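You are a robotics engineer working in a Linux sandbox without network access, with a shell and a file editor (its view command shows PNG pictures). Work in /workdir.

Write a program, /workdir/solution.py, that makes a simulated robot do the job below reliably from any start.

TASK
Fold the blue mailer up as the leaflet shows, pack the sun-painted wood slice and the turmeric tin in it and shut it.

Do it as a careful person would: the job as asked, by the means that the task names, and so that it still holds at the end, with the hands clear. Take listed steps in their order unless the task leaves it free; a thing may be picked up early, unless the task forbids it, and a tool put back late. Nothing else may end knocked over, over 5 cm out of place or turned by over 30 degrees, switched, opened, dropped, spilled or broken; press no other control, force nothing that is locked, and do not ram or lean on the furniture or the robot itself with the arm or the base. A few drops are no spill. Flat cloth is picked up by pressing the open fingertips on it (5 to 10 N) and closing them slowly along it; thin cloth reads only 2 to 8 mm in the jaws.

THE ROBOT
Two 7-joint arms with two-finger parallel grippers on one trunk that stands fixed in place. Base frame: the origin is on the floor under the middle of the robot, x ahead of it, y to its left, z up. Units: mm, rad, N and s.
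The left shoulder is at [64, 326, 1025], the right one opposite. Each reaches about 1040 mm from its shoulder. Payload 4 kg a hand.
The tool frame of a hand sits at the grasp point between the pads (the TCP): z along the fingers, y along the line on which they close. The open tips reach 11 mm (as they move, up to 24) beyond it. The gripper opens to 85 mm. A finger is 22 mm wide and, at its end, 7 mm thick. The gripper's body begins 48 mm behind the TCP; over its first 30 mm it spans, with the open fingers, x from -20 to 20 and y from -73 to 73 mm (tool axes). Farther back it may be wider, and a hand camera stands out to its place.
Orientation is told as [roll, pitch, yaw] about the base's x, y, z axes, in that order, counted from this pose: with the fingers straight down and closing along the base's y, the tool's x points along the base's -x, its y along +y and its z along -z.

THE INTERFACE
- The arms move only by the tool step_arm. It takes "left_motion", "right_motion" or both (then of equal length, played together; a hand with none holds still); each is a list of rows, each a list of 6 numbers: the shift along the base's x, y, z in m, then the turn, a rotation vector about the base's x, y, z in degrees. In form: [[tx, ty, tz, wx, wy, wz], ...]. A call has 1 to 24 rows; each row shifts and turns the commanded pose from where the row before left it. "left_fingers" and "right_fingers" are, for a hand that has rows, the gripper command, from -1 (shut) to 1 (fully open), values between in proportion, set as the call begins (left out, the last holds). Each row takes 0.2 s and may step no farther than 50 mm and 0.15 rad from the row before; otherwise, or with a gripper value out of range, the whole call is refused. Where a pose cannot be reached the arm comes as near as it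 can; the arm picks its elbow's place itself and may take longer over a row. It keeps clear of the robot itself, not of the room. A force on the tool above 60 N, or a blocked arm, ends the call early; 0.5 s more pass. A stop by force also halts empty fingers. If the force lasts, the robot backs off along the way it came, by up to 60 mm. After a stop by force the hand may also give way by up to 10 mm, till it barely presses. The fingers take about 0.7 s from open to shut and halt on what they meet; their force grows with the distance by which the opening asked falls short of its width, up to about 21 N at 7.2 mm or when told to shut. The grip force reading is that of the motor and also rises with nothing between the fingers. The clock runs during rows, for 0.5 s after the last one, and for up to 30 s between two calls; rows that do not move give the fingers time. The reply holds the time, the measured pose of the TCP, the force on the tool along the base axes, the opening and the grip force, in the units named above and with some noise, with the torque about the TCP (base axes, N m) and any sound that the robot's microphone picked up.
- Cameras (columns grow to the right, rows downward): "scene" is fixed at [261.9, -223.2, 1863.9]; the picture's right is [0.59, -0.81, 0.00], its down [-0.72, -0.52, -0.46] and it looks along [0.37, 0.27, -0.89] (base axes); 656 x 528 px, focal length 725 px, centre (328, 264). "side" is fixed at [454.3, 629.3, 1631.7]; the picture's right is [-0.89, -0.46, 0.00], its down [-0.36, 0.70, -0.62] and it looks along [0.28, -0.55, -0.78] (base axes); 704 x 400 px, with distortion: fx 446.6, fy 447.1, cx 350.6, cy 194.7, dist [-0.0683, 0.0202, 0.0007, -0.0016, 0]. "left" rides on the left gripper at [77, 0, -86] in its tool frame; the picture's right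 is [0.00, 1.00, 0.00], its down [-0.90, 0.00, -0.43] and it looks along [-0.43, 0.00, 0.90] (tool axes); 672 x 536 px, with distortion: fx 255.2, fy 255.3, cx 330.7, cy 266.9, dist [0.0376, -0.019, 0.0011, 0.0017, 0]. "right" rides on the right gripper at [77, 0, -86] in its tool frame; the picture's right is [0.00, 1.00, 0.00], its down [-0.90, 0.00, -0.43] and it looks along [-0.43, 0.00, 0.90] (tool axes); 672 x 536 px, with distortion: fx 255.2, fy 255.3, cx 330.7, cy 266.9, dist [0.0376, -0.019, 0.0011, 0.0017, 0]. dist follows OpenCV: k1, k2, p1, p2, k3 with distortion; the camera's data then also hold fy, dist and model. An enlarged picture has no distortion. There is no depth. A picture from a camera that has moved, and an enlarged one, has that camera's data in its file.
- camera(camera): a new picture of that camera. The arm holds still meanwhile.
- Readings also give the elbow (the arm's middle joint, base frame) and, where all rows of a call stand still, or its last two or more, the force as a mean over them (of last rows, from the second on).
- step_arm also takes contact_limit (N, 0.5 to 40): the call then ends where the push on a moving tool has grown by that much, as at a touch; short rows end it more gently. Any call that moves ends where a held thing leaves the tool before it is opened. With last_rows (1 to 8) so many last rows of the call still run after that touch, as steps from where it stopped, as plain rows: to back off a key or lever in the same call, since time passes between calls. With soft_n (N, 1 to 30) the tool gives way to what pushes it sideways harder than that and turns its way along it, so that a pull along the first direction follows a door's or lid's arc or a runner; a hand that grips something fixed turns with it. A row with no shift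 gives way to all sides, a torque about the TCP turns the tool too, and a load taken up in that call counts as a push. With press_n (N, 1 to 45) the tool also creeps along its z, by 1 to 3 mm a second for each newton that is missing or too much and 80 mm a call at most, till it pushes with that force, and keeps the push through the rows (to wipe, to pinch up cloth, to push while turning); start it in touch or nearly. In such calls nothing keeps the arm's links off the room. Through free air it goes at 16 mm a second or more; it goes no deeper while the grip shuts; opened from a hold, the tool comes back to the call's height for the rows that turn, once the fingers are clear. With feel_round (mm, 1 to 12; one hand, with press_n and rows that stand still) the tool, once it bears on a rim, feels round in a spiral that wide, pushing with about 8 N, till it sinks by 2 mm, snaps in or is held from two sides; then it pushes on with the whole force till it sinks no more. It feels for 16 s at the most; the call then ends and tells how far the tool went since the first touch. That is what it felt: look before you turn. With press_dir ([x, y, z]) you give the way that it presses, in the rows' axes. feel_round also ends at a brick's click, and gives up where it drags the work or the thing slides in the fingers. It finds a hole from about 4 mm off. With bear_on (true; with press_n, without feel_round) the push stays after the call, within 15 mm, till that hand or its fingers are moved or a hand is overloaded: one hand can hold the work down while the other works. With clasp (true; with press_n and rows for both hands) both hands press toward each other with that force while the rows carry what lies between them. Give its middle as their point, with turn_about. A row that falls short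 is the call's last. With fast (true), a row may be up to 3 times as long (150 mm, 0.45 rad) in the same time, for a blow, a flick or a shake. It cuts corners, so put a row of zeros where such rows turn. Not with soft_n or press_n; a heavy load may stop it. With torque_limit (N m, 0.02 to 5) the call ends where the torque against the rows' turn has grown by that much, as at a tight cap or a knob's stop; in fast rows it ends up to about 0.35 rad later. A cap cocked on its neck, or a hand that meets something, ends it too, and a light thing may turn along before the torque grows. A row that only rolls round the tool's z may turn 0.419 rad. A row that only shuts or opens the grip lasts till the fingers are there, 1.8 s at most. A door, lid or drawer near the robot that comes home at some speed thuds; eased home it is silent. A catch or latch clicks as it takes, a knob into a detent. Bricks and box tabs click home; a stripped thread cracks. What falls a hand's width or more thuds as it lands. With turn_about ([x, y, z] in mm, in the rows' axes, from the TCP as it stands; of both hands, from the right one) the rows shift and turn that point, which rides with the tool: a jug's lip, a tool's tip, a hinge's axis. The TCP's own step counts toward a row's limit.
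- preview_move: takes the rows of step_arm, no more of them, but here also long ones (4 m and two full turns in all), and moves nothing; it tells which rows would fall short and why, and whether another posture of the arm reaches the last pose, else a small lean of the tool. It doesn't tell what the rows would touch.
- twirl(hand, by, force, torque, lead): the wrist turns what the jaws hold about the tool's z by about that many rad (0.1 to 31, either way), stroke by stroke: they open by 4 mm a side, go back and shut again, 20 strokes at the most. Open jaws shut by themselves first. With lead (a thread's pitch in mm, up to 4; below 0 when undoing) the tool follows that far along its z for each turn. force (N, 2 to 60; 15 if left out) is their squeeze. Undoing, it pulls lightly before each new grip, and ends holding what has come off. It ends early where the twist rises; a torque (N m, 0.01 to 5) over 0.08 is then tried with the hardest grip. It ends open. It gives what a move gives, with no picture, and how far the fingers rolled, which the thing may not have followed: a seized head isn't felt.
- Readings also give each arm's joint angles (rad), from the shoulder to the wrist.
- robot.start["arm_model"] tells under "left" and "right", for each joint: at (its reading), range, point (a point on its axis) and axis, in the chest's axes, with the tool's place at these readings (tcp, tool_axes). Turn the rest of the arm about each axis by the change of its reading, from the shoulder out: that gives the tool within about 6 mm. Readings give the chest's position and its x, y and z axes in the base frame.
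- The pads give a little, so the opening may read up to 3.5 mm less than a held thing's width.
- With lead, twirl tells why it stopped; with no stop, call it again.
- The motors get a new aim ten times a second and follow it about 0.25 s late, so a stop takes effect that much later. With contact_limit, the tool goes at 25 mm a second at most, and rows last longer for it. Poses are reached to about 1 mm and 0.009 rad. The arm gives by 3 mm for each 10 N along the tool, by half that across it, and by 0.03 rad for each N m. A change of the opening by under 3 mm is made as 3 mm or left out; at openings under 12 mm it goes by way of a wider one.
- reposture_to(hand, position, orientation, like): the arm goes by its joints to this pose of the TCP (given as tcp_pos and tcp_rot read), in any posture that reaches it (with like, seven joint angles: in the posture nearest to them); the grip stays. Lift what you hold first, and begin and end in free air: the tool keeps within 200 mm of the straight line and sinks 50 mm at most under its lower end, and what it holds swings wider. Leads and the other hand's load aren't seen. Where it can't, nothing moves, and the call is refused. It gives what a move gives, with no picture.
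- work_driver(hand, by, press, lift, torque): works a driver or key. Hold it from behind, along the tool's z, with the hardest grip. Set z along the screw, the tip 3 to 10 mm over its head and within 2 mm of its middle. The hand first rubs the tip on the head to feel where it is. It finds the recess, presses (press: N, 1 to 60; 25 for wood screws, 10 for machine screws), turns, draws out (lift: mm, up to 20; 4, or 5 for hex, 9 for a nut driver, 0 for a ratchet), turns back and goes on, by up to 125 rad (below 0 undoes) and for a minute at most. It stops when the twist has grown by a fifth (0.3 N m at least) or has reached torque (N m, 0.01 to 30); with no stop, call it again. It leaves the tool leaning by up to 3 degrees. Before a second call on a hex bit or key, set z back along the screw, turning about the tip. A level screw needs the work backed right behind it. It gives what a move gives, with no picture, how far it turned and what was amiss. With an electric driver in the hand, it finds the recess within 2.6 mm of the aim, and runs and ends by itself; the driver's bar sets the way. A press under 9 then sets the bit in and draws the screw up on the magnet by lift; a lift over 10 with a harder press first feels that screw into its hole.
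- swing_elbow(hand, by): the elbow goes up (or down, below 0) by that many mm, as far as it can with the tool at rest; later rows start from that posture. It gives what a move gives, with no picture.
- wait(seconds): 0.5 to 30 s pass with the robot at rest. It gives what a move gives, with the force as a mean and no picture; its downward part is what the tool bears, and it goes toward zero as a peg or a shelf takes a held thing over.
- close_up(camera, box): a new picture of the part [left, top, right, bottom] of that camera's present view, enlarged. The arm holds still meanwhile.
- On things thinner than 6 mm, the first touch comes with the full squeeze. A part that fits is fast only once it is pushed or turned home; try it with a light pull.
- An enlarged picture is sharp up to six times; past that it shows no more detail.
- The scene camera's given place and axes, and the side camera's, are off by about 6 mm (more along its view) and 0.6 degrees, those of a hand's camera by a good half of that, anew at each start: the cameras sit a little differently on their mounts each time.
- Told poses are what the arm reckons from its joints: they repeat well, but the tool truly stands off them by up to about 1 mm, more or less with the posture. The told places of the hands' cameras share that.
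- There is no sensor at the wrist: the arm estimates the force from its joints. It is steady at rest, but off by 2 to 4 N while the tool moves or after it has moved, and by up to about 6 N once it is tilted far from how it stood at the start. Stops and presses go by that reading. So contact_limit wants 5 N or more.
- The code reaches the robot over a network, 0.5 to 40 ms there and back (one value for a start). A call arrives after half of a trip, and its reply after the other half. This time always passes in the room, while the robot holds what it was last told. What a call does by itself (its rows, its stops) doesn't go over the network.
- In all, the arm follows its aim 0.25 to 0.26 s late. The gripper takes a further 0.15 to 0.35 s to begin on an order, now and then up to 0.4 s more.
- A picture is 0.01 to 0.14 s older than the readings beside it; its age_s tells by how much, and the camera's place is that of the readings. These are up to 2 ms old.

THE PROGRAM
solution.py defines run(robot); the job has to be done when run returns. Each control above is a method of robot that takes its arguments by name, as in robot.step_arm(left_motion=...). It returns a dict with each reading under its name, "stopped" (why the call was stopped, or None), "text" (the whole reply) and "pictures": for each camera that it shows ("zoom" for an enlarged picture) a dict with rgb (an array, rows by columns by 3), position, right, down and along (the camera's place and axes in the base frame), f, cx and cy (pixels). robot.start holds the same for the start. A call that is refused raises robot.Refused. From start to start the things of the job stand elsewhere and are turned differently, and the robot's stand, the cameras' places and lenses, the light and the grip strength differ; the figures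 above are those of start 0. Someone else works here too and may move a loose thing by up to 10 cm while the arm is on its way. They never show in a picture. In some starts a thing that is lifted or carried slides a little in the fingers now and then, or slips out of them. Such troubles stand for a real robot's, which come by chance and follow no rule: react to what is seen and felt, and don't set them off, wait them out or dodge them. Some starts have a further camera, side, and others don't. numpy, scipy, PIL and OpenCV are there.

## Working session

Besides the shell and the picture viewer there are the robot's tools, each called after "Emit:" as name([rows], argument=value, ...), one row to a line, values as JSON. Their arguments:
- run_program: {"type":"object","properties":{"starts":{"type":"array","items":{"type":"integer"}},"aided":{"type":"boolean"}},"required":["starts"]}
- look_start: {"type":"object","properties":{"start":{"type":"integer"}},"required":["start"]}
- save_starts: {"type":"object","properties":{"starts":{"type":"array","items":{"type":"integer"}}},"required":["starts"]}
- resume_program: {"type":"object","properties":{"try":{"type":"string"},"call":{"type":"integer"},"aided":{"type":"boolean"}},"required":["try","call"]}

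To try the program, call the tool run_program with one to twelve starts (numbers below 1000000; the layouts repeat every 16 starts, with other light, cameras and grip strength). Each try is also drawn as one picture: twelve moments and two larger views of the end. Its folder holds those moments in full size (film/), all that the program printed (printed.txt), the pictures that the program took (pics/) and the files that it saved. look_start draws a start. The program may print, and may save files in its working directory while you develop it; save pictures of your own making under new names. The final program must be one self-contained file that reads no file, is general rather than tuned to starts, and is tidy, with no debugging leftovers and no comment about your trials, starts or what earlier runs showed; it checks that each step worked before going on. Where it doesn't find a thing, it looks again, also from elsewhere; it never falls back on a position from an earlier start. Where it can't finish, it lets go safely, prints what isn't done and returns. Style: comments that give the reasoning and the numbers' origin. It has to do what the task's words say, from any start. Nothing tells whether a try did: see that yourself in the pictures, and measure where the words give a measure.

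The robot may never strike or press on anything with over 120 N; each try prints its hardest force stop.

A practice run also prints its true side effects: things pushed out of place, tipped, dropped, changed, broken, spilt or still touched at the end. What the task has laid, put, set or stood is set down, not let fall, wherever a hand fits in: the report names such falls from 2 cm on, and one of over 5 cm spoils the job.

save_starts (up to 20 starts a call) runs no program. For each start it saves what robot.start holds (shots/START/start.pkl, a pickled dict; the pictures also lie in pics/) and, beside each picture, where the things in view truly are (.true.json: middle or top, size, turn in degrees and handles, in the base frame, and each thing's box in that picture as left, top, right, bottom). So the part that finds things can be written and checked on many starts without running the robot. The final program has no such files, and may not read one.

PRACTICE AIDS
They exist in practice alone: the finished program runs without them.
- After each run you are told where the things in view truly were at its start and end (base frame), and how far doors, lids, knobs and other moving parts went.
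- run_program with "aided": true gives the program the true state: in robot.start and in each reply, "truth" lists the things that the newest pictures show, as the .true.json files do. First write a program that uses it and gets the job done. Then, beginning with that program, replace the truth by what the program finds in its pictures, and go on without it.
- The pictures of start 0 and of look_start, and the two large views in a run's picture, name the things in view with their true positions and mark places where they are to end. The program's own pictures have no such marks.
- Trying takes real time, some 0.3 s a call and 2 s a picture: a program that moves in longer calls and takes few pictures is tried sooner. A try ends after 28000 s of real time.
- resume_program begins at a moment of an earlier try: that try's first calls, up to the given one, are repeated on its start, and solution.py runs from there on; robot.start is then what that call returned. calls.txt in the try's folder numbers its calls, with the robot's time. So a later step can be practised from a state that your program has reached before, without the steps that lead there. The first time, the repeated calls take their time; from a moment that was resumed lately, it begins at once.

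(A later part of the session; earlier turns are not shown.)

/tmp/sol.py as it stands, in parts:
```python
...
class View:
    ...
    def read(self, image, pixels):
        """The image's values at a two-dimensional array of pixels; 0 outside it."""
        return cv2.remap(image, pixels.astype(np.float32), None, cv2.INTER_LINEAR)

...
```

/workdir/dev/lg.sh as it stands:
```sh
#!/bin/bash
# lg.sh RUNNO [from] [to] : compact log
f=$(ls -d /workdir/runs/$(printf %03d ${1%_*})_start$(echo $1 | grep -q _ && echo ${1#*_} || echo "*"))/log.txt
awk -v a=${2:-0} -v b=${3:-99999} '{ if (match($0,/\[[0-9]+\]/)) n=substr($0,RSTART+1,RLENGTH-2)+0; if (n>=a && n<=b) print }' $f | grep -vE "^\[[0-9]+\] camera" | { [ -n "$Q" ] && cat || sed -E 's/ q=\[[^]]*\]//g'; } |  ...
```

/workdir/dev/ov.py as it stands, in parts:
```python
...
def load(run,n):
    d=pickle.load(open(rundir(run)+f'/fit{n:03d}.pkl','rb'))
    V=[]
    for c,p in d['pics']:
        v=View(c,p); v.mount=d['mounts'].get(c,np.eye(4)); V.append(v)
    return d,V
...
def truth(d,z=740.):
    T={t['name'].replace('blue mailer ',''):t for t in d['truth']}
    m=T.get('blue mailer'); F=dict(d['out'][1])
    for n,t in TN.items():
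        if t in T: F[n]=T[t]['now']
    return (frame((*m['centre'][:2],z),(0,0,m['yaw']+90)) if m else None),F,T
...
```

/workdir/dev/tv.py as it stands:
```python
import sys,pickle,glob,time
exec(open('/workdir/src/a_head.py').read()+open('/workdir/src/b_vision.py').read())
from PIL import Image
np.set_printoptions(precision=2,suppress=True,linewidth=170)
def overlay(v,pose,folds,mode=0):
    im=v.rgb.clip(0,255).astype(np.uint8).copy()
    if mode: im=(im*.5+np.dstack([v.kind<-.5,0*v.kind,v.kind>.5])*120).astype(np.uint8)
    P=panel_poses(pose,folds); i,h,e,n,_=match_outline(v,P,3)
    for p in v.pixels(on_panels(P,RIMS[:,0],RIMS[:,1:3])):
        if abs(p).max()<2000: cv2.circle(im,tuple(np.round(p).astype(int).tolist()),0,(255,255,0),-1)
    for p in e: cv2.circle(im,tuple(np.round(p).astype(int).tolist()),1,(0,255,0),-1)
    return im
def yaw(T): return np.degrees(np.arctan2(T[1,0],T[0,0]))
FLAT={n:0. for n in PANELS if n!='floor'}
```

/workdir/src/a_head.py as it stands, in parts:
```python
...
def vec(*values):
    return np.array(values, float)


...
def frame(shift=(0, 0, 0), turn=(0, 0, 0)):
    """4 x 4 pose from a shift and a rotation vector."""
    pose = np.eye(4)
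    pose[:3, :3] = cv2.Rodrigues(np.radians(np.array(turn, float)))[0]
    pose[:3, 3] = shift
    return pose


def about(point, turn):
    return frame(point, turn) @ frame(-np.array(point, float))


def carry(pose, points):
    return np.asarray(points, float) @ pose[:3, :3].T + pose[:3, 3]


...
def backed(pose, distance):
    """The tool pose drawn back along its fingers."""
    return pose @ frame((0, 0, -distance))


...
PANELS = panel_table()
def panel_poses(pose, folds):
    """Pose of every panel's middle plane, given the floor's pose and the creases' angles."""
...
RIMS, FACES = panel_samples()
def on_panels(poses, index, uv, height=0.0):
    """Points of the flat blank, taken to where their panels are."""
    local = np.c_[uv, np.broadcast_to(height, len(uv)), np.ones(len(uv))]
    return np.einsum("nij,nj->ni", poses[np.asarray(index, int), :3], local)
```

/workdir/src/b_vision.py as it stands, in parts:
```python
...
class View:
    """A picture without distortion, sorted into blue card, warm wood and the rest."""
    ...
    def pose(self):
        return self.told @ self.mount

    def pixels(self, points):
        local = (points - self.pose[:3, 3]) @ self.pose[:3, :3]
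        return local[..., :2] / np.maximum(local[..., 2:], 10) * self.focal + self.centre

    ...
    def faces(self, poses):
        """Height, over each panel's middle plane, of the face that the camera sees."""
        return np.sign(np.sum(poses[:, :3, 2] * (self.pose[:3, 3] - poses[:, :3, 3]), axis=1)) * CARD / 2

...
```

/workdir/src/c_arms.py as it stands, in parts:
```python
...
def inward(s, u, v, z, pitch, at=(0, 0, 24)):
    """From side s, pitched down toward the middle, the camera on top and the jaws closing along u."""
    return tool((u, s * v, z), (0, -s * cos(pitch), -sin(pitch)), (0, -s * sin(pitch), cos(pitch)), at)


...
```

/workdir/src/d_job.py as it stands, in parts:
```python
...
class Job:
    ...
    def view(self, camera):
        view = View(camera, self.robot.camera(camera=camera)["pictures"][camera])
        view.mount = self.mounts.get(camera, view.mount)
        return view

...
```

```bash
cd /workdir && for s in 6 7 8 9 10 11; do echo -n "$s: "; grep FIT runs/038_start$s/log.txt | awk '{q[$1]=$3; if(!($1 in seen)){o[++n]=$1; seen[$1]=1}} END{for(i=1;i<=n;i++) printf "%s ", substr(q[o[i]],3)}'; echo; done; python3 dev/ov.py 38_11 329
```

```text
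6: 0.99 0.99 0.99 0.98 0.96 0.88 0.91 0.94 0.95 0.93 0.93 0.93 0.93 0.21 0.81 0.76 0.82 0.78 0.75 0.75 0.79 0.62 0.47 0.61 0.15 0.85 0.65 0.67 0.59 0.75 0.78 0.93 
7: 0.98 0.97 0.99 0.98 0.95 0.93 0.94 0.94 0.93 0.91 0.88 0.95 0.89 0.53 0.79 0.84 0.87 0.86 0.91 0.93 0.92 0.78 0.83 0.90 0.82 0.61 0.86 0.82 0.93 
8: 0.99 0.99 0.90 0.99 0.98 0.88 0.95 0.97 0.95 0.94 0.96 0.93 0.98 0.25 0.77 0.77 0.88 0.85 0.82 0.86 0.88 0.87 0.69 0.72 0.71 0.62 0.86 0.80 0.90 
9: 0.98 0.98 0.99 1.00 0.96 0.99 0.97 0.93 0.96 0.96 0.95 0.94 0.89 0.91 0.89 0.64 0.73 0.80 0.88 0.83 0.80 0.80 0.81 0.89 0.72 0.75 0.74 0.53 0.57 0.73 0.81 0.94 
10: 0.98 0.99 0.99 0.99 0.95 0.95 0.93 0.97 0.94 0.93 0.93 0.94 0.91 0.20 0.86 0.89 0.23 0.83 0.89 0.89 0.83 0.88 0.72 0.70 0.71 0.71 0.84 0.79 0.91 
11: 0.99 0.98 0.99 0.98 0.92 0.86 0.95 0.97 0.92 0.94 0.93 0.96 0.92 0.85 0.78 0.90 0.67 0.85 0.82 0.84 0.86 0.86 0.68 0.78 0.71 0.51 0.67 0.67 0.88 
```

View /workdir/pics/m.png

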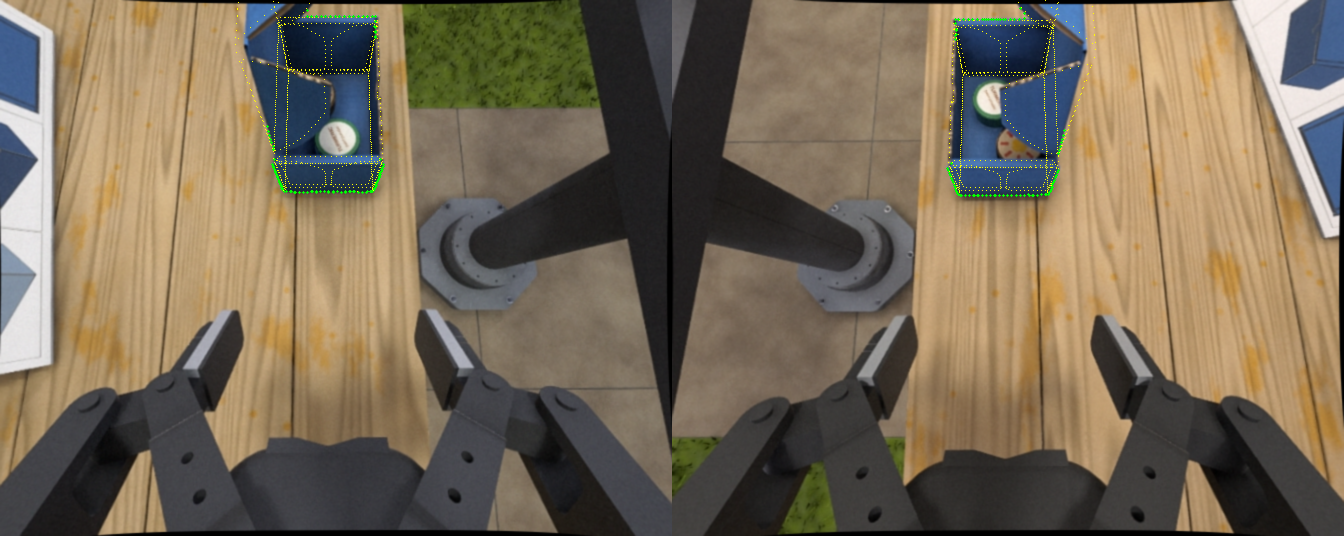

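```bash
cd /workdir && for s in 6 9 11; do echo == $s; grep -E "FIT|====" runs/038_start$s/log.txt | sed -n '/packing the turm/,$p' | cut -c1-150; done
```

```text
== 6
==== [236] packing the turmeric tin real=1107
[238] FIT q=0.76 [583.2  -1.4 740.8] -0.5 err=[ 1.2 -0.4] -0.5 
[238] FIT q=0.75 [583.2  -1.5 740.8] -0.5 err=[ 1.2 -0.5] -0.5 
[254] FIT q=0.80 [583.1  -1.4 740.8] -0.5 err=[ 1.1 -0.4] -0.5 
[254] FIT q=0.79 [583.2  -1.4 740.8] -0.4 err=[ 1.2 -0.4] -0.4 
==== [254] folding the tuck flap real=1160
[261] FIT q=0.77 [584.2  -0.2 740.8] 0.1 err=[ 1.2 -0.2] 0.1 
[261] FIT q=0.62 [585.6  -0.  740.8] 1.0 err=[ 2.6 -0. ] 1.0 
[275] FIT q=0.62 [584.6   0.2 740.8] 2.0 err=[2.6 0.2] 2.0 tuck=57
[275] FIT q=0.47 [588.    0.5 740.8] 4.2 err=[6.  0.5] 4.2 tuck=57
[277] FIT q=0.62 [584.7  -0.6 740.8] 1.4 err=[ 2.7 -0.6] 1.4 tuck=57
[277] FIT q=0.61 [587.   -1.9 740.8] 3.0 err=[ 5.  -1.9] 3.0 tuck=57
[279] FIT q=0.18 [583.8   1.2 740.8] 0.2 err=[1.8 1.2] 0.2 tuck=57
[279] FIT q=0.15 [583.3   1.  740.8] -0.3 err=[1.3 1. ] -0.3 tuck=57
[281] FIT q=0.85 [583.4   0.4 740.8] 0.1 err=[1.4 0.4] 0.1 tuck=57
==== [281] folding the left wing real=1323
[293] FIT q=0.80 [581.6   0.1 740.8] -0.2 err=[-0.4  0.1] -0.2 tuck=57 lw=92
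[293] FIT q=0.65 [584.2   0.1 740.8] 2.1 err=[2.2 0.1] 2.1 tuck=57 lw=92
==== [293] folding the right wing real=1387
[298] FIT q=0.69 [582.3  -0.3 740.8] 0.1 err=[ 0.3 -0.3] 0.1 tuck=57 lw=93
[298] FIT q=0.67 [582.3  -0.3 740.8] 0.1 err=[ 0.3 -0.3] 0.1 tuck=57 lw=93
[305] FIT q=0.70 [583.    0.2 740.8] -0.5 err=[ 1.  -0.8] -0.5 tuck=57 lw=93
[305] FIT q=0.59 [584.2   0.3 740.8] -1.5 err=[ 2.2 -0.7] -1.5 tuck=57 lw=94
[317] FIT q=0.79 [581.8   0.8 740.8] -0.1 err=[-0.2 -0.2] -0.1 tuck=57 lw=92 rw=93
[317] FIT q=0.75 [582.7   0.8 740.8] -0.8 err=[ 0.7 -0.2] -0.8 tuck=57 lw=93 rw=93
==== [317] shutting the lid real=1473
[322] FIT q=0.78 [582.4   0.7 740.8] -0.4 err=[ 0.4 -0.3] -0.4 tuck=57 lw=93(90) rw=94(91)
[322] FIT q=0.78 [582.4   0.7 740.8] -0.4 err=[ 0.4 -0.3] -0.4 tuck=57 lw=93(90) rw=94(91)
[334] FIT q=0.93 [580.6   1.3 740.8] -0.4 err=[-0.4  0.3] 0.6 lid=86 tuck=90 lw=93(90) rw=94(91)
[334] FIT q=0.93 [580.6   1.3 740.8] -0.4 err=[-0.4  0.3] 0.6 lid=86 tuck=90 lw=93(90) rw=94(91)
== 9
==== [260] packing the turmeric tin real=1278
[262] FIT q=0.78 [581.2  -0.7 740.5] -0.3 err=[0.2 0.3] -0.3 
[262] FIT q=0.80 [581.3  -0.7 740.5] -0.3 err=[0.3 0.3] -0.3 
[278] FIT q=0.81 [581.3  -0.6 740.5] -0.3 err=[0.3 0.4] -0.3 
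[278] FIT q=0.81 [581.3  -0.6 740.5] -0.3 err=[0.3 0.4] -0.3 
==== [278] folding the tuck flap real=1329
[285] FIT q=0.89 [580.2  -0.  740.5] -0.1 err=[ 0.2 -0. ] -0.1 
[297] FIT q=0.68 [579.    0.5 740.5] 0.5 err=[-2.   0.5] 0.5 tuck=57
[297] FIT q=0.72 [581.6   0.3 740.5] 1.9 err=[0.6 0.3] 1.9 tuck=57
==== [297] folding the left wing real=1436
[309] FIT q=0.79 [579.6   0.6 740.5] 0.1 err=[-0.4  0.6] 0.1 tuck=57 lw=92
[309] FIT q=0.75 [579.9   0.4 740.5] 0.1 err=[-0.1  0.4] 0.1 tuck=57 lw=92
==== [309] folding the right wing real=1505
[314] FIT q=0.73 [579.8   0.6 740.5] 0.0 err=[-0.2  0.6] 0.0 tuck=57 lw=93
[314] FIT q=0.74 [579.7   0.6 740.5] 0.0 err=[-0.3  0.6] 0.0 tuck=57 lw=93
[321] FIT q=0.66 [581.3  -0.7 740.5] -0.6 err=[ 0.3 -0.7] -0.6 tuck=57 lw=93
[321] FIT q=0.53 [582.9  -0.8 740.5] -1.8 err=[ 1.9 -0.8] -1.8 tuck=57 lw=93
[333] FIT q=0.64 [580.6   0.1 740.5] -0.2 err=[-0.4  1.1] -0.2 tuck=57 lw=93 rw=92
[333] FIT q=0.57 [582.4  -0.2 740.5] -1.7 err=[1.4 0.8] -1.7 tuck=57 lw=93 rw=92
[335] FIT q=0.78 [582.3  -0.9 740.5] -1.3 err=[1.3 0.1] -1.3 tuck=57 lw=93 rw=91
[335] FIT q=0.73 [582.5  -0.8 740.5] -1.3 err=[1.5 0.2] -1.3 tuck=57 lw=93 rw=91
==== [335] shutting the lid real=1611
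[341] FIT q=0.80 [580.5  -0.5 740.5] -0.1 err=[-0.5  0.5] -0.1 tuck=57 lw=94 rw=92
[341] FIT q=0.81 [580.5  -0.5 740.5] -0.1 err=[-0.5  0.5] -0.1 tuck=57 lw=94 rw=92
[353] FIT q=0.94 [577.7  -0.4 740.5] -0.3 err=[-0.3 -0.4] -0.3 lid=86 tuck=90 lw=94 rw=92
== 11
==== [249] packing the turmeric tin real=1193
[251] FIT q=0.84 [580.8  -0.3 740.8] 0.1 err=[-0.2 -0.3] 0.1 
[251] FIT q=0.84 [580.8  -0.3 740.8] 0.1 err=[-0.2 -0.3] 0.1 
[267] FIT q=0.86 [580.8  -0.7 740.8] 0.1 err=[-0.2 -0.7] 0.1 
==== [267] folding the tuck flap real=1242
[274] FIT q=0.86 [579.9  -1.1 740.8] 0.3 err=[-0.1 -1.1] 0.3 
[288] FIT q=0.65 [578.8  -0.3 740.8] 0.7 err=[-1.2 -0.3] 0.7 tuck=57
[288] FIT q=0.68 [582.   -0.1 740.8] 1.8 err=[ 2.  -0.1] 1.8 tuck=57
==== [288] folding the left wing real=1369
[300] FIT q=0.84 [579.6  -0.2 740.8] 0.0 err=[-0.4 -0.2] 0.0 tuck=57 lw=92
[300] FIT q=0.78 [579.7  -0.1 740.8] 0.1 err=[-0.3 -0.1] 0.1 tuck=57 lw=92
==== [300] folding the right wing real=1434
[305] FIT q=0.69 [578.6  -0.4 740.8] -1.0 err=[-1.4 -0.4] -1.0 tuck=57 lw=93
[305] FIT q=0.71 [578.6  -0.4 740.8] -1.0 err=[-1.4 -0.4] -1.0 tuck=57 lw=93
[312] FIT q=0.67 [579.7  -1.7 740.8] -1.5 err=[-1.3 -1.7] -1.5 tuck=58 lw=93
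[312] FIT q=0.51 [581.4  -1.6 740.8] -2.3 err=[ 0.4 -1.6] -2.3 tuck=57 lw=95
[324] FIT q=0.74 [580.4  -1.2 740.8] 0.0 err=[-0.6 -1.2] 0.0 tuck=58 lw=94 rw=92
[324] FIT q=0.67 [580.   -1.  740.8] 0.1 err=[-1. -1.] 0.1 tuck=58 lw=93 rw=92
==== [324] shutting the lid real=1537
[329] FIT q=0.67 [581.4  -1.  740.8] -0.2 err=[ 0.4 -1. ] -0.2 tuck=58 lw=96(90) rw=93
[329] FIT q=0.67 [581.4  -1.  740.8] -0.2 err=[ 0.4 -1. ] -0.2 tuck=58 lw=96(90) rw=93
[341] FIT q=0.88 [578.7  -0.6 740.8] -0.4 err=[-0.3 -0.6] -0.4 lid=85 tuck=90 lw=96(90) rw=93
```

```bash
cd /workdir && cat dev/ov.py
```

```text
exec(open('/workdir/dev/tv.py').read())
def rundir(r):
    r=str(r); a,_,b=r.partition('_'); return glob.glob(f'/workdir/runs/{int(a):03d}_start{b or "*"}')[0]
def load(run,n):
    d=pickle.load(open(rundir(run)+f'/fit{n:03d}.pkl','rb'))
    V=[]
    for c,p in d['pics']:
        v=View(c,p); v.mount=d['mounts'].get(c,np.eye(4)); V.append(v)
    return d,V
TN={'front':'front wall','back':'back wall','lid':'lid','tuck':'tuck flap'}
for _s in('left','right'):
    TN.update({_s+' front ear':_s+' front ear',_s+' back ear':_s+' back ear',_s+' outer':_s+' outer wall',_s+' top':_s+' wall top',_s+' inner':_s+' inner wall',_s+' wing':_s+' lid wing'})
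def truth(d,z=740.):
    T={t['name'].replace('blue mailer ',''):t for t in d['truth']}
    m=T.get('blue mailer'); F=dict(d['out'][1])
    for n,t in TN.items():
        if t in T: F[n]=T[t]['now']
    return (frame((*m['centre'][:2],z),(0,0,m['yaw']+90)) if m else None),F,T
if __name__=='__main__' and len(sys.argv)>2:
    d,V=load(sys.argv[1],int(sys.argv[2])); mode=sys.argv[3] if len(sys.argv)>3 else 'out'
    P,F=(truth(d)[:2] if mode=='true' else d['out'][:2])
    Image.fromarray(np.hstack([overlay(v,P,F) for v in V[-2:]])).save('/workdir/pics/m.png')
```

```bash
cd /workdir && python3 - <<'E'
import sys
sys.argv=['x']
exec(open('dev/ov.py').read())
ims=[]
for r,n in (('38_6',275),('38_6',277),('38_6',279),('38_9',333)):
    d,V=load(r,n); P,F,T=truth(d,d['out'][0][2,3])
    print(n,{k:round(v) for k,v in F.items() if k in('lid','tuck','back','front','left wing','right wing')},[k for k in T if 'lid' in k or 'back w' in k])
    ims.append(overlay(V[-1],P,F))
Image.fromarray(np.vstack([np.hstack(ims[:2]),np.hstack(ims[2:])])).save('pics/m.png')
E
```

```text
275 {'front': 90, 'back': 90, 'lid': 1, 'tuck': 57, 'left wing': 0, 'right wing': 1} ['back wall', 'lid', 'right lid wing']
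277 {'front': 90, 'back': 90, 'lid': 1, 'tuck': 57, 'left wing': 0, 'right wing': 1} ['back wall', 'lid', 'right lid wing']
279 {'front': 90, 'back': 90, 'lid': 1, 'tuck': 57, 'left wing': 0, 'right wing': 1} ['back wall', 'lid', 'right lid wing']
333 {'front': 90, 'back': 90, 'lid': 0, 'tuck': 57, 'left wing': 93, 'right wing': 91} ['right lid wing', 'back wall', 'lid']
```

View /workdir/pics/m.png

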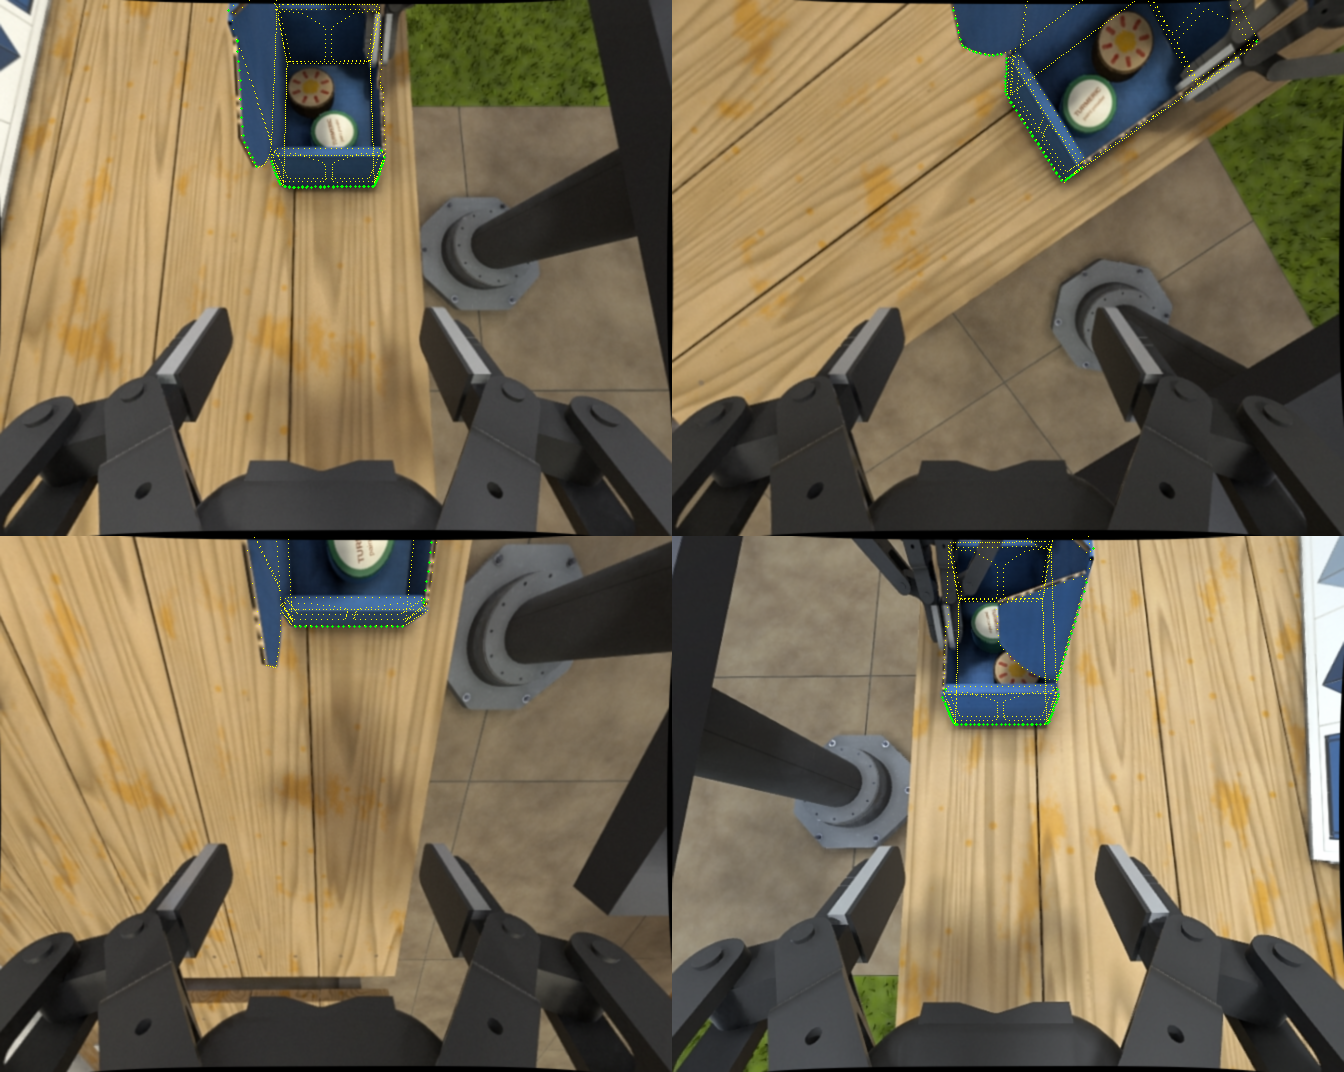

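```bash
cd /workdir && cat dev/tv.py | head -30; cat > dev/look.py <<'E'
exec(open('/workdir/src/a_head.py').read()+open('/workdir/src/b_vision.py').read()+open('/workdir/src/c_arms.py').read())
np.set_printoptions(precision=1,suppress=True,linewidth=200)
def cam(T):
    R=T[:3,:3]; pic=dict(f=255.2,cx=330.7,cy=266.9,right=R@vec(0,1,0),down=R@vec(-.9,0,-.434),along=R@vec(-.434,0,.9),position=carry(T,(77,0,-86)),rgb=np.zeros((536,672,3)))
    return View('x',pic)
def lk(s,u,v,z,pitch,yaw): return about((u, s * v, z), (0, 0, s * yaw)) @ inward(s, u, v, z, pitch)
def usable(view,poses):
    panel = RIMS[:, 0].astype(int)
    height = view.faces(poses)[panel]
    pts=on_panels(poses, panel, RIMS[:, 1:3]); ray = pts - view.pose[:3, 3]
    facing = abs(np.sum(ray * poses[panel, :3, 2], axis=1)) / np.linalg.norm(ray, axis=1)
    spot, outside, onward = (view.pixels(on_panels(poses, panel, RIMS[:, 1:3] + step, height)) for step in (0, RIMS[:, 3:], RIMS[:, [4, 3]] * (1, -1)))
    normal = (onward - spot)[:, ::-1] * (1, -1)
    normal /= np.linalg.norm(normal, axis=1, keepdims=True) + 1e-9
    normal *= np.sign(np.sum((outside - spot) * normal, axis=1))[:, None]
    cover = view.cover(poses)
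    beyond = spot[:, None] + normal[:, None] * vec(2.5, 5)[:, None]
    inp = np.all((spot > 10) & (spot < vec(*cover.shape[::-1]) - 7), axis=1)&((spot[:,1]<300)|((abs(spot[:,0]-330)<85)&(spot[:,1]<450)))
    hit=view.pose[:3,3]+ray*(view.pose[2,3]/np.maximum(-ray[:,2],1e-3))[:,None]
    bg=(hit[:,0]>-100)&(hit[:,0]<330)&(abs(hit[:,1])<600)
    i=np.flatnonzero(inp & bg & (facing > 0.25) & ~view.read(cover, beyond).any(1))
    return i,height[i],normal[i]
def info(T,F,names):
    v=cam(T); poses=panel_poses(np.eye(4),F); i,h,n=usable(v,poses)
    def px(d):
        P=frame((d[0],d[1],0),(0,0,d[2])); G={**F,**{k:F[k]+x for k,x in zip(names,d[3:])}}
        return np.sum(v.pixels(on_panels(panel_poses(P,G),RIMS[i,0],RIMS[i,1:3],h))*n,axis=1)
    N=3+len(names); J=np.array([(px(e*.1)-px(e*0))/.1 for e in np.eye(N)]).T
    C=np.linalg.inv(J.T@J/4+np.eye(N)/400)
    return len(i),np.sqrt(np.diag(C))
F0={n:90. for n in PANELS if n!='floor'}
S={'open':{**F0,'lid':0,'tuck':0,'left wing':0,'right wing':0},'tuck':{**F0,'lid':0,'tuck':57,'left wing':0,'right wing':0},'wings':{**F0,'lid':0,'tuck':57},'shut':F0}
if __name__=='__main__':
  for L in [(0,220,145,55,0),(-90,190,160,72,55),(100,200,180,80,-50),(0,200,230,45,0),(0,220,200,40,0),(60,200,220,45,-15),(100,200,220,45,-30),(100,170,240,50,-35),(140,170,220,45,-45),(-60,190,230,48,20),(-100,170,240,50,35),(-60,150,260,55,25),(60,150,260,55,-20)]:
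    T=lk(1,*L); w=carry(frame((582,0,740))@backed(T,309),(0,0,0))
    print(L,'wrist',round(np.linalg.norm(w-vec(64,326,1025))))
    for k,F in S.items(): print('   ',k,*info(T,F,['tuck','left wing','lid']))
E
python3 dev/look.py
```

```text
import sys,pickle,glob,time
exec(open('/workdir/src/a_head.py').read()+open('/workdir/src/b_vision.py').read())
from PIL import Image
np.set_printoptions(precision=2,suppress=True,linewidth=170)
def overlay(v,pose,folds,mode=0):
    im=v.rgb.clip(0,255).astype(np.uint8).copy()
    if mode: im=(im*.5+np.dstack([v.kind<-.5,0*v.kind,v.kind>.5])*120).astype(np.uint8)
    P=panel_poses(pose,folds); i,h,e,n,_=match_outline(v,P,3)
    for p in v.pixels(on_panels(P,RIMS[:,0],RIMS[:,1:3])):
        if abs(p).max()<2000: cv2.circle(im,tuple(np.round(p).astype(int).tolist()),0,(255,255,0),-1)
    for p in e: cv2.circle(im,tuple(np.round(p).astype(int).tolist()),1,(0,255,0),-1)
    return im
def yaw(T): return np.degrees(np.arctan2(T[1,0],T[0,0]))
FLAT={n:0. for n in PANELS if n!='floor'}
(0, 220, 145, 55, 0) wrist 541
    open 96 [0.5 0.4 0.3 8.  0.8 0.4]
    tuck 96 [ 0.5  0.4  0.3 18.9  0.8  0.3]
    wings 95 [ 0.4  0.4  0.4 19.1 14.7  0.3]
    shut 116 [ 0.3  0.4  0.2 20.  19.7  2.7]
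(-90, 190, 160, 72, 55) wrist 401
    open 156 [ 0.2  0.2  0.2 20.   2.4  1.9]
    tuck 156 [ 0.2  0.2  0.2 20.   2.4  1.9]
    wings 159 [ 0.2  0.2  0.2 20.  16.8  1.5]
    shut 152 [ 0.2  0.3  0.2 20.  20.  15. ]
(100, 200, 180, 80, -50) wrist 704
    open 103 [ 0.3  0.3  0.2 20.  20.  20. ]
    tuck 103 [ 0.3  0.3  0.2 20.  20.  20. ]
    wings 103 [ 0.3  0.3  0.2 20.  20.  20. ]
    shut 105 [ 0.2  0.3  0.2 20.  20.  18.5]
(0, 200, 230, 45, 0) wrist 559
    open 130 [ 0.5  0.4  0.4 20.  20.  20. ]
    tuck 174 [ 0.5  0.4  0.3  1.1 20.   0.4]
    wings 210 [ 0.4  0.4  0.3  1.1 16.2  0.3]
    shut 202 [ 0.3  0.4  0.3 20.  19.8  2.7]
(0, 220, 200, 40, 0) wrist 554
    open 134 [ 0.5  0.4  0.4 20.  20.  20. ]
    tuck 192 [ 0.4  0.4  0.3  0.9 20.   0.3]
    wings 217 [ 0.4  0.4  0.2  1.  15.9  0.3]
    shut 206 [ 0.3  0.4  0.2 20.  19.9  2.2]
(60, 200, 220, 45, -15) wrist 669
    open 209 [ 0.3  0.4  0.2 20.  20.  20. ]
    tuck 212 [ 0.3  0.4  0.2  1.5 20.   0.3]
    wings 237 [ 0.3  0.4  0.2  1.3 20.   0.3]
    shut 250 [ 0.3  0.4  0.2 19.9 20.   0.9]
(100, 200, 220, 45, -30) wrist 759
    open 180 [ 0.3  0.4  0.3 13.7 20.   4.6]
    tuck 156 [ 0.3  0.4  0.3  2.5 20.   1. ]
    wings 173 [ 0.3  0.4  0.3  1.7 20.   0.6]
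    shut 224 [ 0.3  0.4  0.3 19.8 20.   0.7]
(100, 170, 240, 50, -35) wrist 770
    open 149 [ 0.3  0.5  0.3 18.9 20.   6.6]
    tuck 145 [ 0.3  0.6  0.3  1.7 20.   0.3]
    wings 159 [ 0.3  0.6  0.3  1.6 20.   0.3]
    shut 203 [ 0.3  0.4  0.3 19.8 20.   0.7]
(140, 170, 220, 45, -45) wrist 842
    open 207 [0.3 0.4 0.3 2.4 1.8 0.6]
    tuck 188 [0.3 0.4 0.3 4.5 1.9 0.7]
    wings 185 [0.3 0.4 0.3 4.1 2.2 0.6]
    shut 241 [ 0.3  0.3  0.3 19.5 20.   0.5]
(-60, 190, 230, 48, 20) wrist 434
    open 261 [0.3 0.3 0.2 1.  1.1 0.4]
    tuck 257 [0.3 0.3 0.2 0.8 1.1 0.3]
    wings 258 [ 0.3  0.3  0.2  0.9 17.1  0.3]
    shut 228 [ 0.3  0.4  0.2 20.  20.  15.8]
(-100, 170, 240, 50, 35) wrist 363
    open 222 [0.4 0.3 0.2 1.2 1.5 0.4]
    tuck 226 [0.4 0.3 0.2 1.  1.3 0.3]
    wings 230 [ 0.4  0.3  0.3  0.9 18.4  0.3]
    shut 188 [ 0.3  0.4  0.3 20.  20.  16.2]
(-60, 150, 260, 55, 25) wrist 451
    open 220 [0.4 0.3 0.2 1.1 1.4 0.4]
    tuck 214 [0.4 0.3 0.2 0.9 1.3 0.3]
    wings 200 [ 0.4  0.3  0.3  1.2 18.9  0.3]
    shut 183 [ 0.3  0.4  0.3 20.  20.  16. ]
(60, 150, 260, 55, -20) wrist 689
    open 158 [ 0.3  0.4  0.3 20.  20.  20. ]
    tuck 153 [ 0.3  0.5  0.3  2.2 20.   0.5]
    wings 182 [ 0.3  0.5  0.3  1.8 20.   0.3]
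    shut 217 [ 0.3  0.4  0.3 19.9 20.   1.1]
```

```bash
cd /workdir && for s in 6 7 8 9 10 11; do echo == $s; W=400 dev/lg.sh 38_$s 0 999 | grep -E "roll_side:11(1[6-9]|2[0-9])|press_rim" | sed -E 's/ (l|r)(f|b)e=[-0-9]+//g; s/box=[^ ]* //' | cut -c1-120 ; done | head -150
```

```text
== 6
[172] roll_side:1116 r d=[0. -1.3 1.] F=[1 -1 4] w=9.1 | rt=71 ri=110 
[173] roll_side:1118 r d=[0. -1.1 2.6] F=[0 0 6] w=9.1 | rt=72 ri=108 
[174] roll_side:1118 r d=[0. -1.2 2.6] F=[1 -2 6] w=9.1 | 
[175] roll_side:1118 r d=[0.1 -1.2 2.5] F=[0 -2 6] w=9.1 | rt=74 ri=106 
[176] roll_side:1121 r d=[0.2 -0.4 -0.2] F=[1 0 -1] w=25.9 | 
[177] roll_side:1123 r d=[0. -0.8 -0.1] F=[1 1 -2] w=25.9 | 
[178] roll_side:1124 r d=[0.4 -0.4 -0.1] F=[2 0 -1] w=0.0 | 
[179] roll_side:1125 r d=[0.8 1.1 6.2] F=[-2 0 10] w=0.0 | back=88 rt=82 ri=97 heard: click
[180] roll_side:1126 r d=[0.2 0. 0.2] F=[2 1 0] w=0.0 | 
[206] roll_side:1116 l d=[1.1 1.2 1.9] F=[0 2 5] w=9.1 | lt=71 li=109 
[207] roll_side:1118 l d=[1.3 0.5 3.2] F=[-1 2 7] w=9.1 | lt=77 li=103 
[208] roll_side:1118 l d=[1. 0.4 2.6] F=[0 3 8] w=9.1 | lt=83 li=97 heard: click
[209] roll_side:1121 l d=[0.9 -0.8 -0.4] F=[0 0 0] w=25.9 | 
[210] roll_side:1123 l d=[-0. -0.5 -0.4] F=[0 0 0] w=25.9 | 
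[211] roll_side:1124 l d=[0.1 -0.7 0.1] F=[0 1 0] w=0.0 | 
[212] roll_side:1125 l d=[0.7 -2. 6.] F=[-3 0 11] w=0.0 | lt=88 li=91 
[213] roll_side:1126 l d=[-0.5 -0.7 -0.1] F=[0 -1 0] w=0.0 | 
[323] press_rim:1154 l d=[-0.1 -0.8 0.5] F=[0 3 0] w=68.5 | 
[324] press_rim:1155 l d=[0.1 -1.6 9.6] F=[-1 3 14] w=68.5 | lt=91 li=88 
== 7
[182] roll_side:1116 r d=[0.9 -1. 1.3] F=[-2 -1 3] w=9.1 | rt=71 ri=109 
[183] roll_side:1118 r d=[0.8 -0.5 2.1] F=[-1 -2 4] w=9.1 | back=87 rt=80 ri=100 heard: click
[184] roll_side:1121 r d=[0.8 0.4 -0.3] F=[-2 0 0] w=26.4 | 
[185] roll_side:1123 r d=[0.2 -0.2 0.8] F=[-1 -1 0] w=26.4 | 
[186] roll_side:1124 r d=[1.1 0. 0.] F=[-2 -1 0] w=0.0 | 
[187] roll_side:1125 r d=[1. 1.2 6.3] F=[-4 -1 11] w=0.0 | rt=85 ri=94 
[188] roll_side:1126 r d=[1.3 0.6 0.5] F=[-1 0 0] w=0.0 | 
[214] roll_side:1116 l d=[-0.1 1.7 2.4] F=[-2 0 6] w=9.6 | lt=71 li=109 
[215] roll_side:1118 l d=[-0.2 1.4 3.1] F=[-1 0 8] w=9.6 | lt=80 li=100 heard: click
[216] roll_side:1121 l d=[-0.5 0.7 0.4] F=[0 -1 2] w=26.4 | 
[217] roll_side:1123 l d=[-0.9 0.6 0.8] F=[0 0 2] w=26.4 | 
[218] roll_side:1124 l d=[-0.4 0.5 0.6] F=[-1 -1 1] w=0.0 | 
[219] roll_side:1125 l d=[-0.1 -0.9 5.7] F=[-3 0 11] w=0.0 | lt=84 li=96 
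[220] roll_side:1126 l d=[-0.4 0.4 0.9] F=[0 -1 2] w=0.0 | 
[324] press_rim:1154 l d=[0.5 0.3 0.8] F=[1 -2 2] w=68.5 | 
[325] press_rim:1155 l d=[0.9 0.6 10.7] F=[2 0 18] w=68.5 | lt=91 li=88 
== 8
[181] roll_side:1116 r d=[-0.3 -2.1 0.2] F=[2 1 3] w=9.2 | rt=72 ri=109 
[182] roll_side:1118 r d=[-0.1 -1.4 1.9] F=[-2 -1 6] w=9.2 | rt=73 ri=107 
[183] roll_side:1118 r d=[-0.1 -1.6 1.7] F=[0 0 4] w=9.2 | rt=76 ri=104 
[184] roll_side:1118 r d=[0. -1.5 1.4] F=[-1 0 4] w=9.2 | rt=78 ri=103 
[185] roll_side:1121 r d=[-0.3 -0.2 -1.] F=[1 2 0] w=26.0 | 
[186] roll_side:1123 r d=[-0.3 -1.1 -0.2] F=[1 2 0] w=26.0 | 
[187] roll_side:1124 r d=[-0.4 -0.5 -0.4] F=[1 1 2] w=0.0 | 
[188] roll_side:1125 r d=[0.1 0.6 6.] F=[-1 1 13] w=0.0 | back=88 rt=85 ri=94 heard: click
[189] roll_side:1126 r d=[-0. -0.3 -0.] F=[2 3 0] w=0.0 | 
[216] roll_side:1116 l d=[1.8 2. 4.8] F=[-2 2 11] w=9.2 | lt=71 li=109 
[217] roll_side:1118 l d=[1.7 1. 6.5] F=[-2 3 12] w=9.2 | lt=74 li=106 
[218] roll_side:1118 l d=[1.7 1.2 6.1] F=[-2 2 13] w=9.2 | lt=78 li=103 
[219] roll_side:1118 l d=[1.6 1.2 5.7] F=[-2 2 12] w=9.2 | lt=81 li=100 heard: click
[220] roll_side:1121 l d=[0.8 0. 0.] F=[0 -1 1] w=26.0 | 
[221] roll_side:1123 l d=[0.8 0.4 1.] F=[0 -1 0] w=26.0 | 
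[222] roll_side:1124 l d=[0.8 0.2 -0.] F=[0 -1 1] w=0.0 | 
[223] roll_side:1125 l d=[0.9 -1.5 5.5] F=[-3 0 11] w=0.0 | lt=87 li=93 
[224] roll_side:1126 l d=[0.3 0. 0.6] F=[0 -1 0] w=0.0 | 
[328] press_rim:1154 l d=[0.9 0.2 -0.6] F=[1 -2 2] w=68.0 | 
[329] press_rim:1155 l d=[0.7 -0.7 10.6] F=[1 -2 19] w=68.0 | lt=92 li=87 
== 9
[192] roll_side:1116 r d=[-0.3 -1.9 0.2] F=[2 -2 2] w=9.2 | rt=71 ri=109 
[193] roll_side:1118 r d=[-0.6 -1.2 1.7] F=[3 -1 6] w=9.2 | rt=74 ri=106 
[194] roll_side:1118 r d=[-0.6 -1.3 1.] F=[2 0 3] w=9.2 | rt=78 ri=103 
[195] roll_side:1118 r d=[-0.5 -1.5 0.6] F=[0 0 4] w=9.2 | back=85 rt=80 ri=100 heard: click
[196] roll_side:1121 r d=[-0.2 -1.8 0.] F=[1 0 1] w=26.0 | back=88 
[197] roll_side:1123 r d=[-0.8 -1.6 -0.2] F=[2 2 0] w=26.0 | 
[198] roll_side:1124 r d=[-0.2 -1.4 0.1] F=[2 0 1] w=0.0 | 
[199] roll_side:1125 r d=[0. -0.4 6.5] F=[-1 -2 12] w=0.0 | ri=98 
[200] roll_side:1126 r d=[-0.8 -1.3 -0.] F=[3 0 0] w=0.0 | 
[228] roll_side:1116 l d=[2.3 1.4 3.1] F=[-4 3 7] w=9.5 | lt=72 li=109 
[229] roll_side:1118 l d=[2.2 0.8 4.] F=[-3 3 10] w=9.2 | lt=79 li=102 
[230] roll_side:1118 l d=[1.8 0.9 3.4] F=[-2 2 8] w=9.2 | lt=82 li=99 heard: click
[231] roll_side:1121 l d=[1.5 0.6 -0.5] F=[-2 1 0] w=26.0 | 
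[232] roll_side:1123 l d=[0.9 0.8 0.1] F=[-2 2 0] w=26.0 | 
[233] roll_side:1124 l d=[1.6 0.4 -0.1] F=[-2 2 0] w=0.0 | 
[234] roll_side:1125 l d=[1.7 -0.4 6.3] F=[-4 3 11] w=0.0 | lt=85 li=94 
[235] roll_side:1126 l d=[0.9 1.3 -0.5] F=[-2 0 -1] w=0.0 | 
[342] press_rim:1154 l d=[-0.7 -0.8 -0.4] F=[0 0 -2] w=68.0 | 
[343] press_rim:1155 l d=[-0.1 -0.9 10.5] F=[-1 -1 15] w=68.0 | lt=93 li=86 
== 10
[172] roll_side:1116 r d=[0.6 -1.1 0.2] F=[0 -3 3] w=9.2 | rt=71 ri=109 
[173] roll_side:1118 r d=[0.7 -1. 1.8] F=[1 -2 4] w=9.2 | rt=75 ri=105 
[174] roll_side:1118 r d=[0.7 -0.9 1.3] F=[1 -1 4] w=9.2 | rt=79 ri=102 
[175] roll_side:1118 r d=[0.6 -0.9 0.9] F=[0 -2 3] w=9.2 | back=87 rt=81 ri=99 heard: click
[176] roll_side:1121 r d=[0.4 0.3 -0.4] F=[2 1 -2] w=26.0 | back=88 
[177] roll_side:1123 r d=[0.2 -0.4 -0.5] F=[1 0 -2] w=26.0 | 
[178] roll_side:1124 r d=[0.2 0.2 -0.6] F=[1 0 -1] w=0.0 | 
[179] roll_side:1125 r d=[0.7 1.3 6.3] F=[-1 0 11] w=0.0 | rt=89 ri=91 
[180] roll_side:1126 r d=[0.4 0. -0.6] F=[0 0 -1] w=0.0 | 
[206] roll_side:1116 l d=[0.5 1.8 5.2] F=[-1 4 10] w=9.2 | lt=70 li=110 
[207] roll_side:1118 l d=[0.5 1.1 7.] F=[0 4 12] w=9.2 | lt=73 li=107 
[208] roll_side:1118 l d=[0.7 0.7 6.6] F=[-2 4 12] w=9.2 | lt=76 li=104 
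[209] roll_side:1118 l d=[0.7 0.7 6.3] F=[-1 4 12] w=9.2 | lt=80 li=101 heard: click
[210] roll_side:1121 l d=[-0.3 -0.8 0.8] F=[0 0 1] w=26.0 | 
[211] roll_side:1123 l d=[-0.5 -0.4 1.1] F=[1 -1 0] w=26.0 | 
[212] roll_side:1124 l d=[-0.2 -0.6 0.4] F=[0 -1 1] w=0.0 | 
[213] roll_side:1125 l d=[-0. -0.9 6.] F=[-2 0 10] w=0.0 | lt=89 li=90 
[214] roll_side:1126 l d=[-1. -0. 0.5] F=[-1 0 1] w=0.0 | 
[318] press_rim:1154 l d=[0.4 0.5 0.1] F=[-1 2 0] w=68.0 | 
[319] press_rim:1155 l d=[-0. -0.4 11.2] F=[0 1 17] w=68.5 | lt=91 li=88 
== 11
[185] roll_side:1116 r d=[0.3 -1.6 1.] F=[1 -2 5] w=9.2 | rt=70 ri=110 
[186] roll_side:1118 r d=[0.4 -0.9 2.6] F=[0 -4 8] w=9.2 | rt=75 ri=106 
[187] roll_side:1118 r d=[0.7 -0.7 2.2] F=[2 -4 6] w=9.2 | rt=79 ri=101 
[188] roll_side:1118 r d=[0.7 -0.8 2.] F=[0 -2 7] w=9.2 | back=87 rt=82 ri=98 heard: click
[189] roll_side:1121 r d=[0.2 -0.2 -0.7] F=[4 0 0] w=25.9 | 
[190] roll_side:1123 r d=[0.3 -0.3 -0.4] F=[1 0 1] w=25.9 | 
[191] roll_side:1124 r d=[0.6 -0. -0.7] F=[1 0 3] w=0.0 | 
[192] roll_side:1125 r d=[0.2 0.4 5.9] F=[-1 0 14] w=0.0 | back=88 rt=86 ri=93 
[193] roll_side:1126 r d=[0.5 -0.6 -1.] F=[1 0 1] w=0.0 | 
[219] roll_side:1116 l d=[1.3 1.4 3.9] F=[1 4 7] w=9.6 | lt=72 li=108 
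[220] roll_side:1118 l d=[1.4 0.8 4.9] F=[1 4 12] w=9.2 | lt=79 li=102 
[221] roll_side:1118 l d=[1.4 0.8 4.5] F=[2 4 8] w=9.6 | lt=83 li=97 heard: click
[222] roll_side:1121 l d=[0.6 -0.6 0.1] F=[1 0 0] w=26.4 | 
[223] roll_side:1123 l d=[0.9 -0.6 0.3] F=[0 1 -1] w=26.4 | 
[224] roll_side:1124 l d=[0.4 0.1 0.7] F=[2 -1 0] w=0.0 | 
[225] roll_side:1125 l d=[0.9 -0.6 6.1] F=[-2 -1 9] w=0.0 | lt=86 li=93 
[226] roll_side:1126 l d=[0.2 0.3 0.3] F=[1 0 0] w=0.0 | 
[330] press_rim:1154 l d=[1.2 -0.2 0.5] F=[1 0 -2] w=68.4 | 
[331] press_rim:1155 l d=[0.7 -0.7 10.6] F=[2 0 14] w=68.4 | lt=93 li=86 
```

```bash
cd /workdir && for s in 6 8 10; do echo == $s; grep -E "FIT|====" runs/038_start$s/log.txt | sed -n '/rolling the right/,/packing the wood/p' | cut -c1-210; done; python3 dev/ov.py 38_6 182
```

```text
== 6
==== [160] rolling the right side real=666
[182] FIT q=0.85 [582.2  -0.5 740.8] -0.3 err=[ 1.2 -0.5] -0.3 front=86(90) back=89 lfe=89 lbe=88(92) rfe=91 rbe=90 ro=90 rt=90(82) ri=90(97)
[182] FIT q=0.21 [604.    5.9 740.8] -15.1 err=[23.   5.9] -15.1 front=82(90) back=87 lfe=89 lbe=88(92) rfe=91 rbe=90 ro=87 rt=90(82) ri=90(97)
==== [182] rolling the left side real=846
[187] FIT q=0.81 [582.8   0.2 740.8] 0.0 err=[1.8 0.2] 0.0 lfe=89 lbe=87(92)
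[187] FIT q=0.81 [582.8   0.2 740.8] 0.0 err=[1.8 0.2] 0.0 lfe=89 lbe=87(92)
[194] FIT q=0.80 [583.8  -0.4 740.8] -0.2 err=[ 1.8 -0.4] -0.2 lfe=88 lbe=87(92)
[194] FIT q=0.76 [584.9  -0.7 740.8] 0.2 err=[ 2.9 -0.7] 0.2 lfe=88 lbe=87(92)
[215] FIT q=0.82 [584.   -0.7 740.8] 0.6 err=[2.  0.3] 0.6 lfe=88 lbe=83 lo=89 lt=90 li=90
[215] FIT q=0.82 [584.1  -0.8 740.8] 0.6 err=[2.1 0.2] 0.6 lfe=88 lbe=82 lo=89 lt=90 li=90
[215] FIT q=0.79 [584.9  -0.8 740.8] 1.2 err=[2.9 0.2] 1.2 lfe=83(89) lbe=83 lo=89 lt=90 li=90
[215] FIT q=0.82 [584.1  -0.8 740.8] 0.6 err=[2.1 0.2] 0.6 lfe=82(89) lbe=82 lo=89 lt=90 li=90
==== [215] packing the wood slice real=1048
== 8
==== [169] rolling the right side real=692
[191] FIT q=0.81 [581.5  -0.1 740.9] -0.2 err=[ 0.5 -1.1] -0.2 front=86(90) back=88 lfe=89 lbe=86(94) rfe=91 rbe=90 ro=89 rt=90(85) ri=90(94)
[191] FIT q=0.25 [609.5   6.6 740.9] -18.9 err=[28.5  5.6] -18.9 front=81(90) back=88 lfe=89 lbe=87(94) rfe=91 rbe=90 ro=84(90) rt=90(85) ri=90(94)
==== [191] rolling the left side real=880
[196] FIT q=0.76 [581.7   0.1 740.9] 0.3 err=[0.7 0.1] 0.3 lfe=88 lbe=86(94)
[196] FIT q=0.77 [581.7   0.1 740.9] 0.3 err=[0.7 0.1] 0.3 lfe=88 lbe=86(94)
[203] FIT q=0.77 [581.7   0.1 740.9] 0.4 err=[-0.3  0.1] 0.4 lfe=88 lbe=85(94)
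[203] FIT q=0.77 [582.2   0.1 740.9] 0.6 err=[0.2 0.1] 0.6 lfe=87 lbe=85(94)
[226] FIT q=0.93 [583.2  -0.6 740.9] 0.6 err=[ 0.2 -0.6] 0.6 lfe=83(89) lbe=82 lo=88 lt=90(87) li=90
[226] FIT q=0.88 [583.3  -0.7 740.9] 0.7 err=[ 0.3 -0.7] 0.7 lfe=82(89) lbe=82 lo=88 lt=90(87) li=90
==== [226] packing the wood slice real=1066
== 10
==== [160] rolling the right side real=717
[182] FIT q=0.84 [583.3   0.3 740.3] -0.2 err=[ 0.3 -0.7] -0.2 front=86(90) back=88 lfe=89 lbe=86(91) rfe=91 rbe=90 ro=89 rt=90 ri=90
[182] FIT q=0.20 [609.7   6.4 740.3] -18.3 err=[26.7  5.4] -18.3 front=81(90) back=87 lfe=89 lbe=87(91) rfe=91 rbe=91 ro=86(90) rt=90 ri=90
==== [182] rolling the left side real=912
[187] FIT q=0.86 [583.7   0.2 740.3] 0.2 err=[ 0.7 -0.8] 0.2 lfe=88 lbe=85(91)
[194] FIT q=0.89 [582.5   0.3 740.3] 0.2 err=[ 0.5 -0.7] 0.2 lfe=88 lbe=85(91)
[216] FIT q=0.83 [583.1  -0.8 740.3] 0.5 err=[ 1.1 -0.8] 0.5 lfe=88 lbe=82 lo=88 lt=90 li=90
[216] FIT q=0.81 [583.1  -0.7 740.3] 0.5 err=[ 1.1 -0.7] 0.5 lfe=82(89) lbe=82 lo=88 lt=90 li=90
[216] FIT q=0.23 [607.   -3.5 740.3] 17.0 err=[25.  -3.5] 17.0 lfe=88 lbe=79 lo=89 lt=90 li=90
==== [216] packing the wood slice real=1108
```

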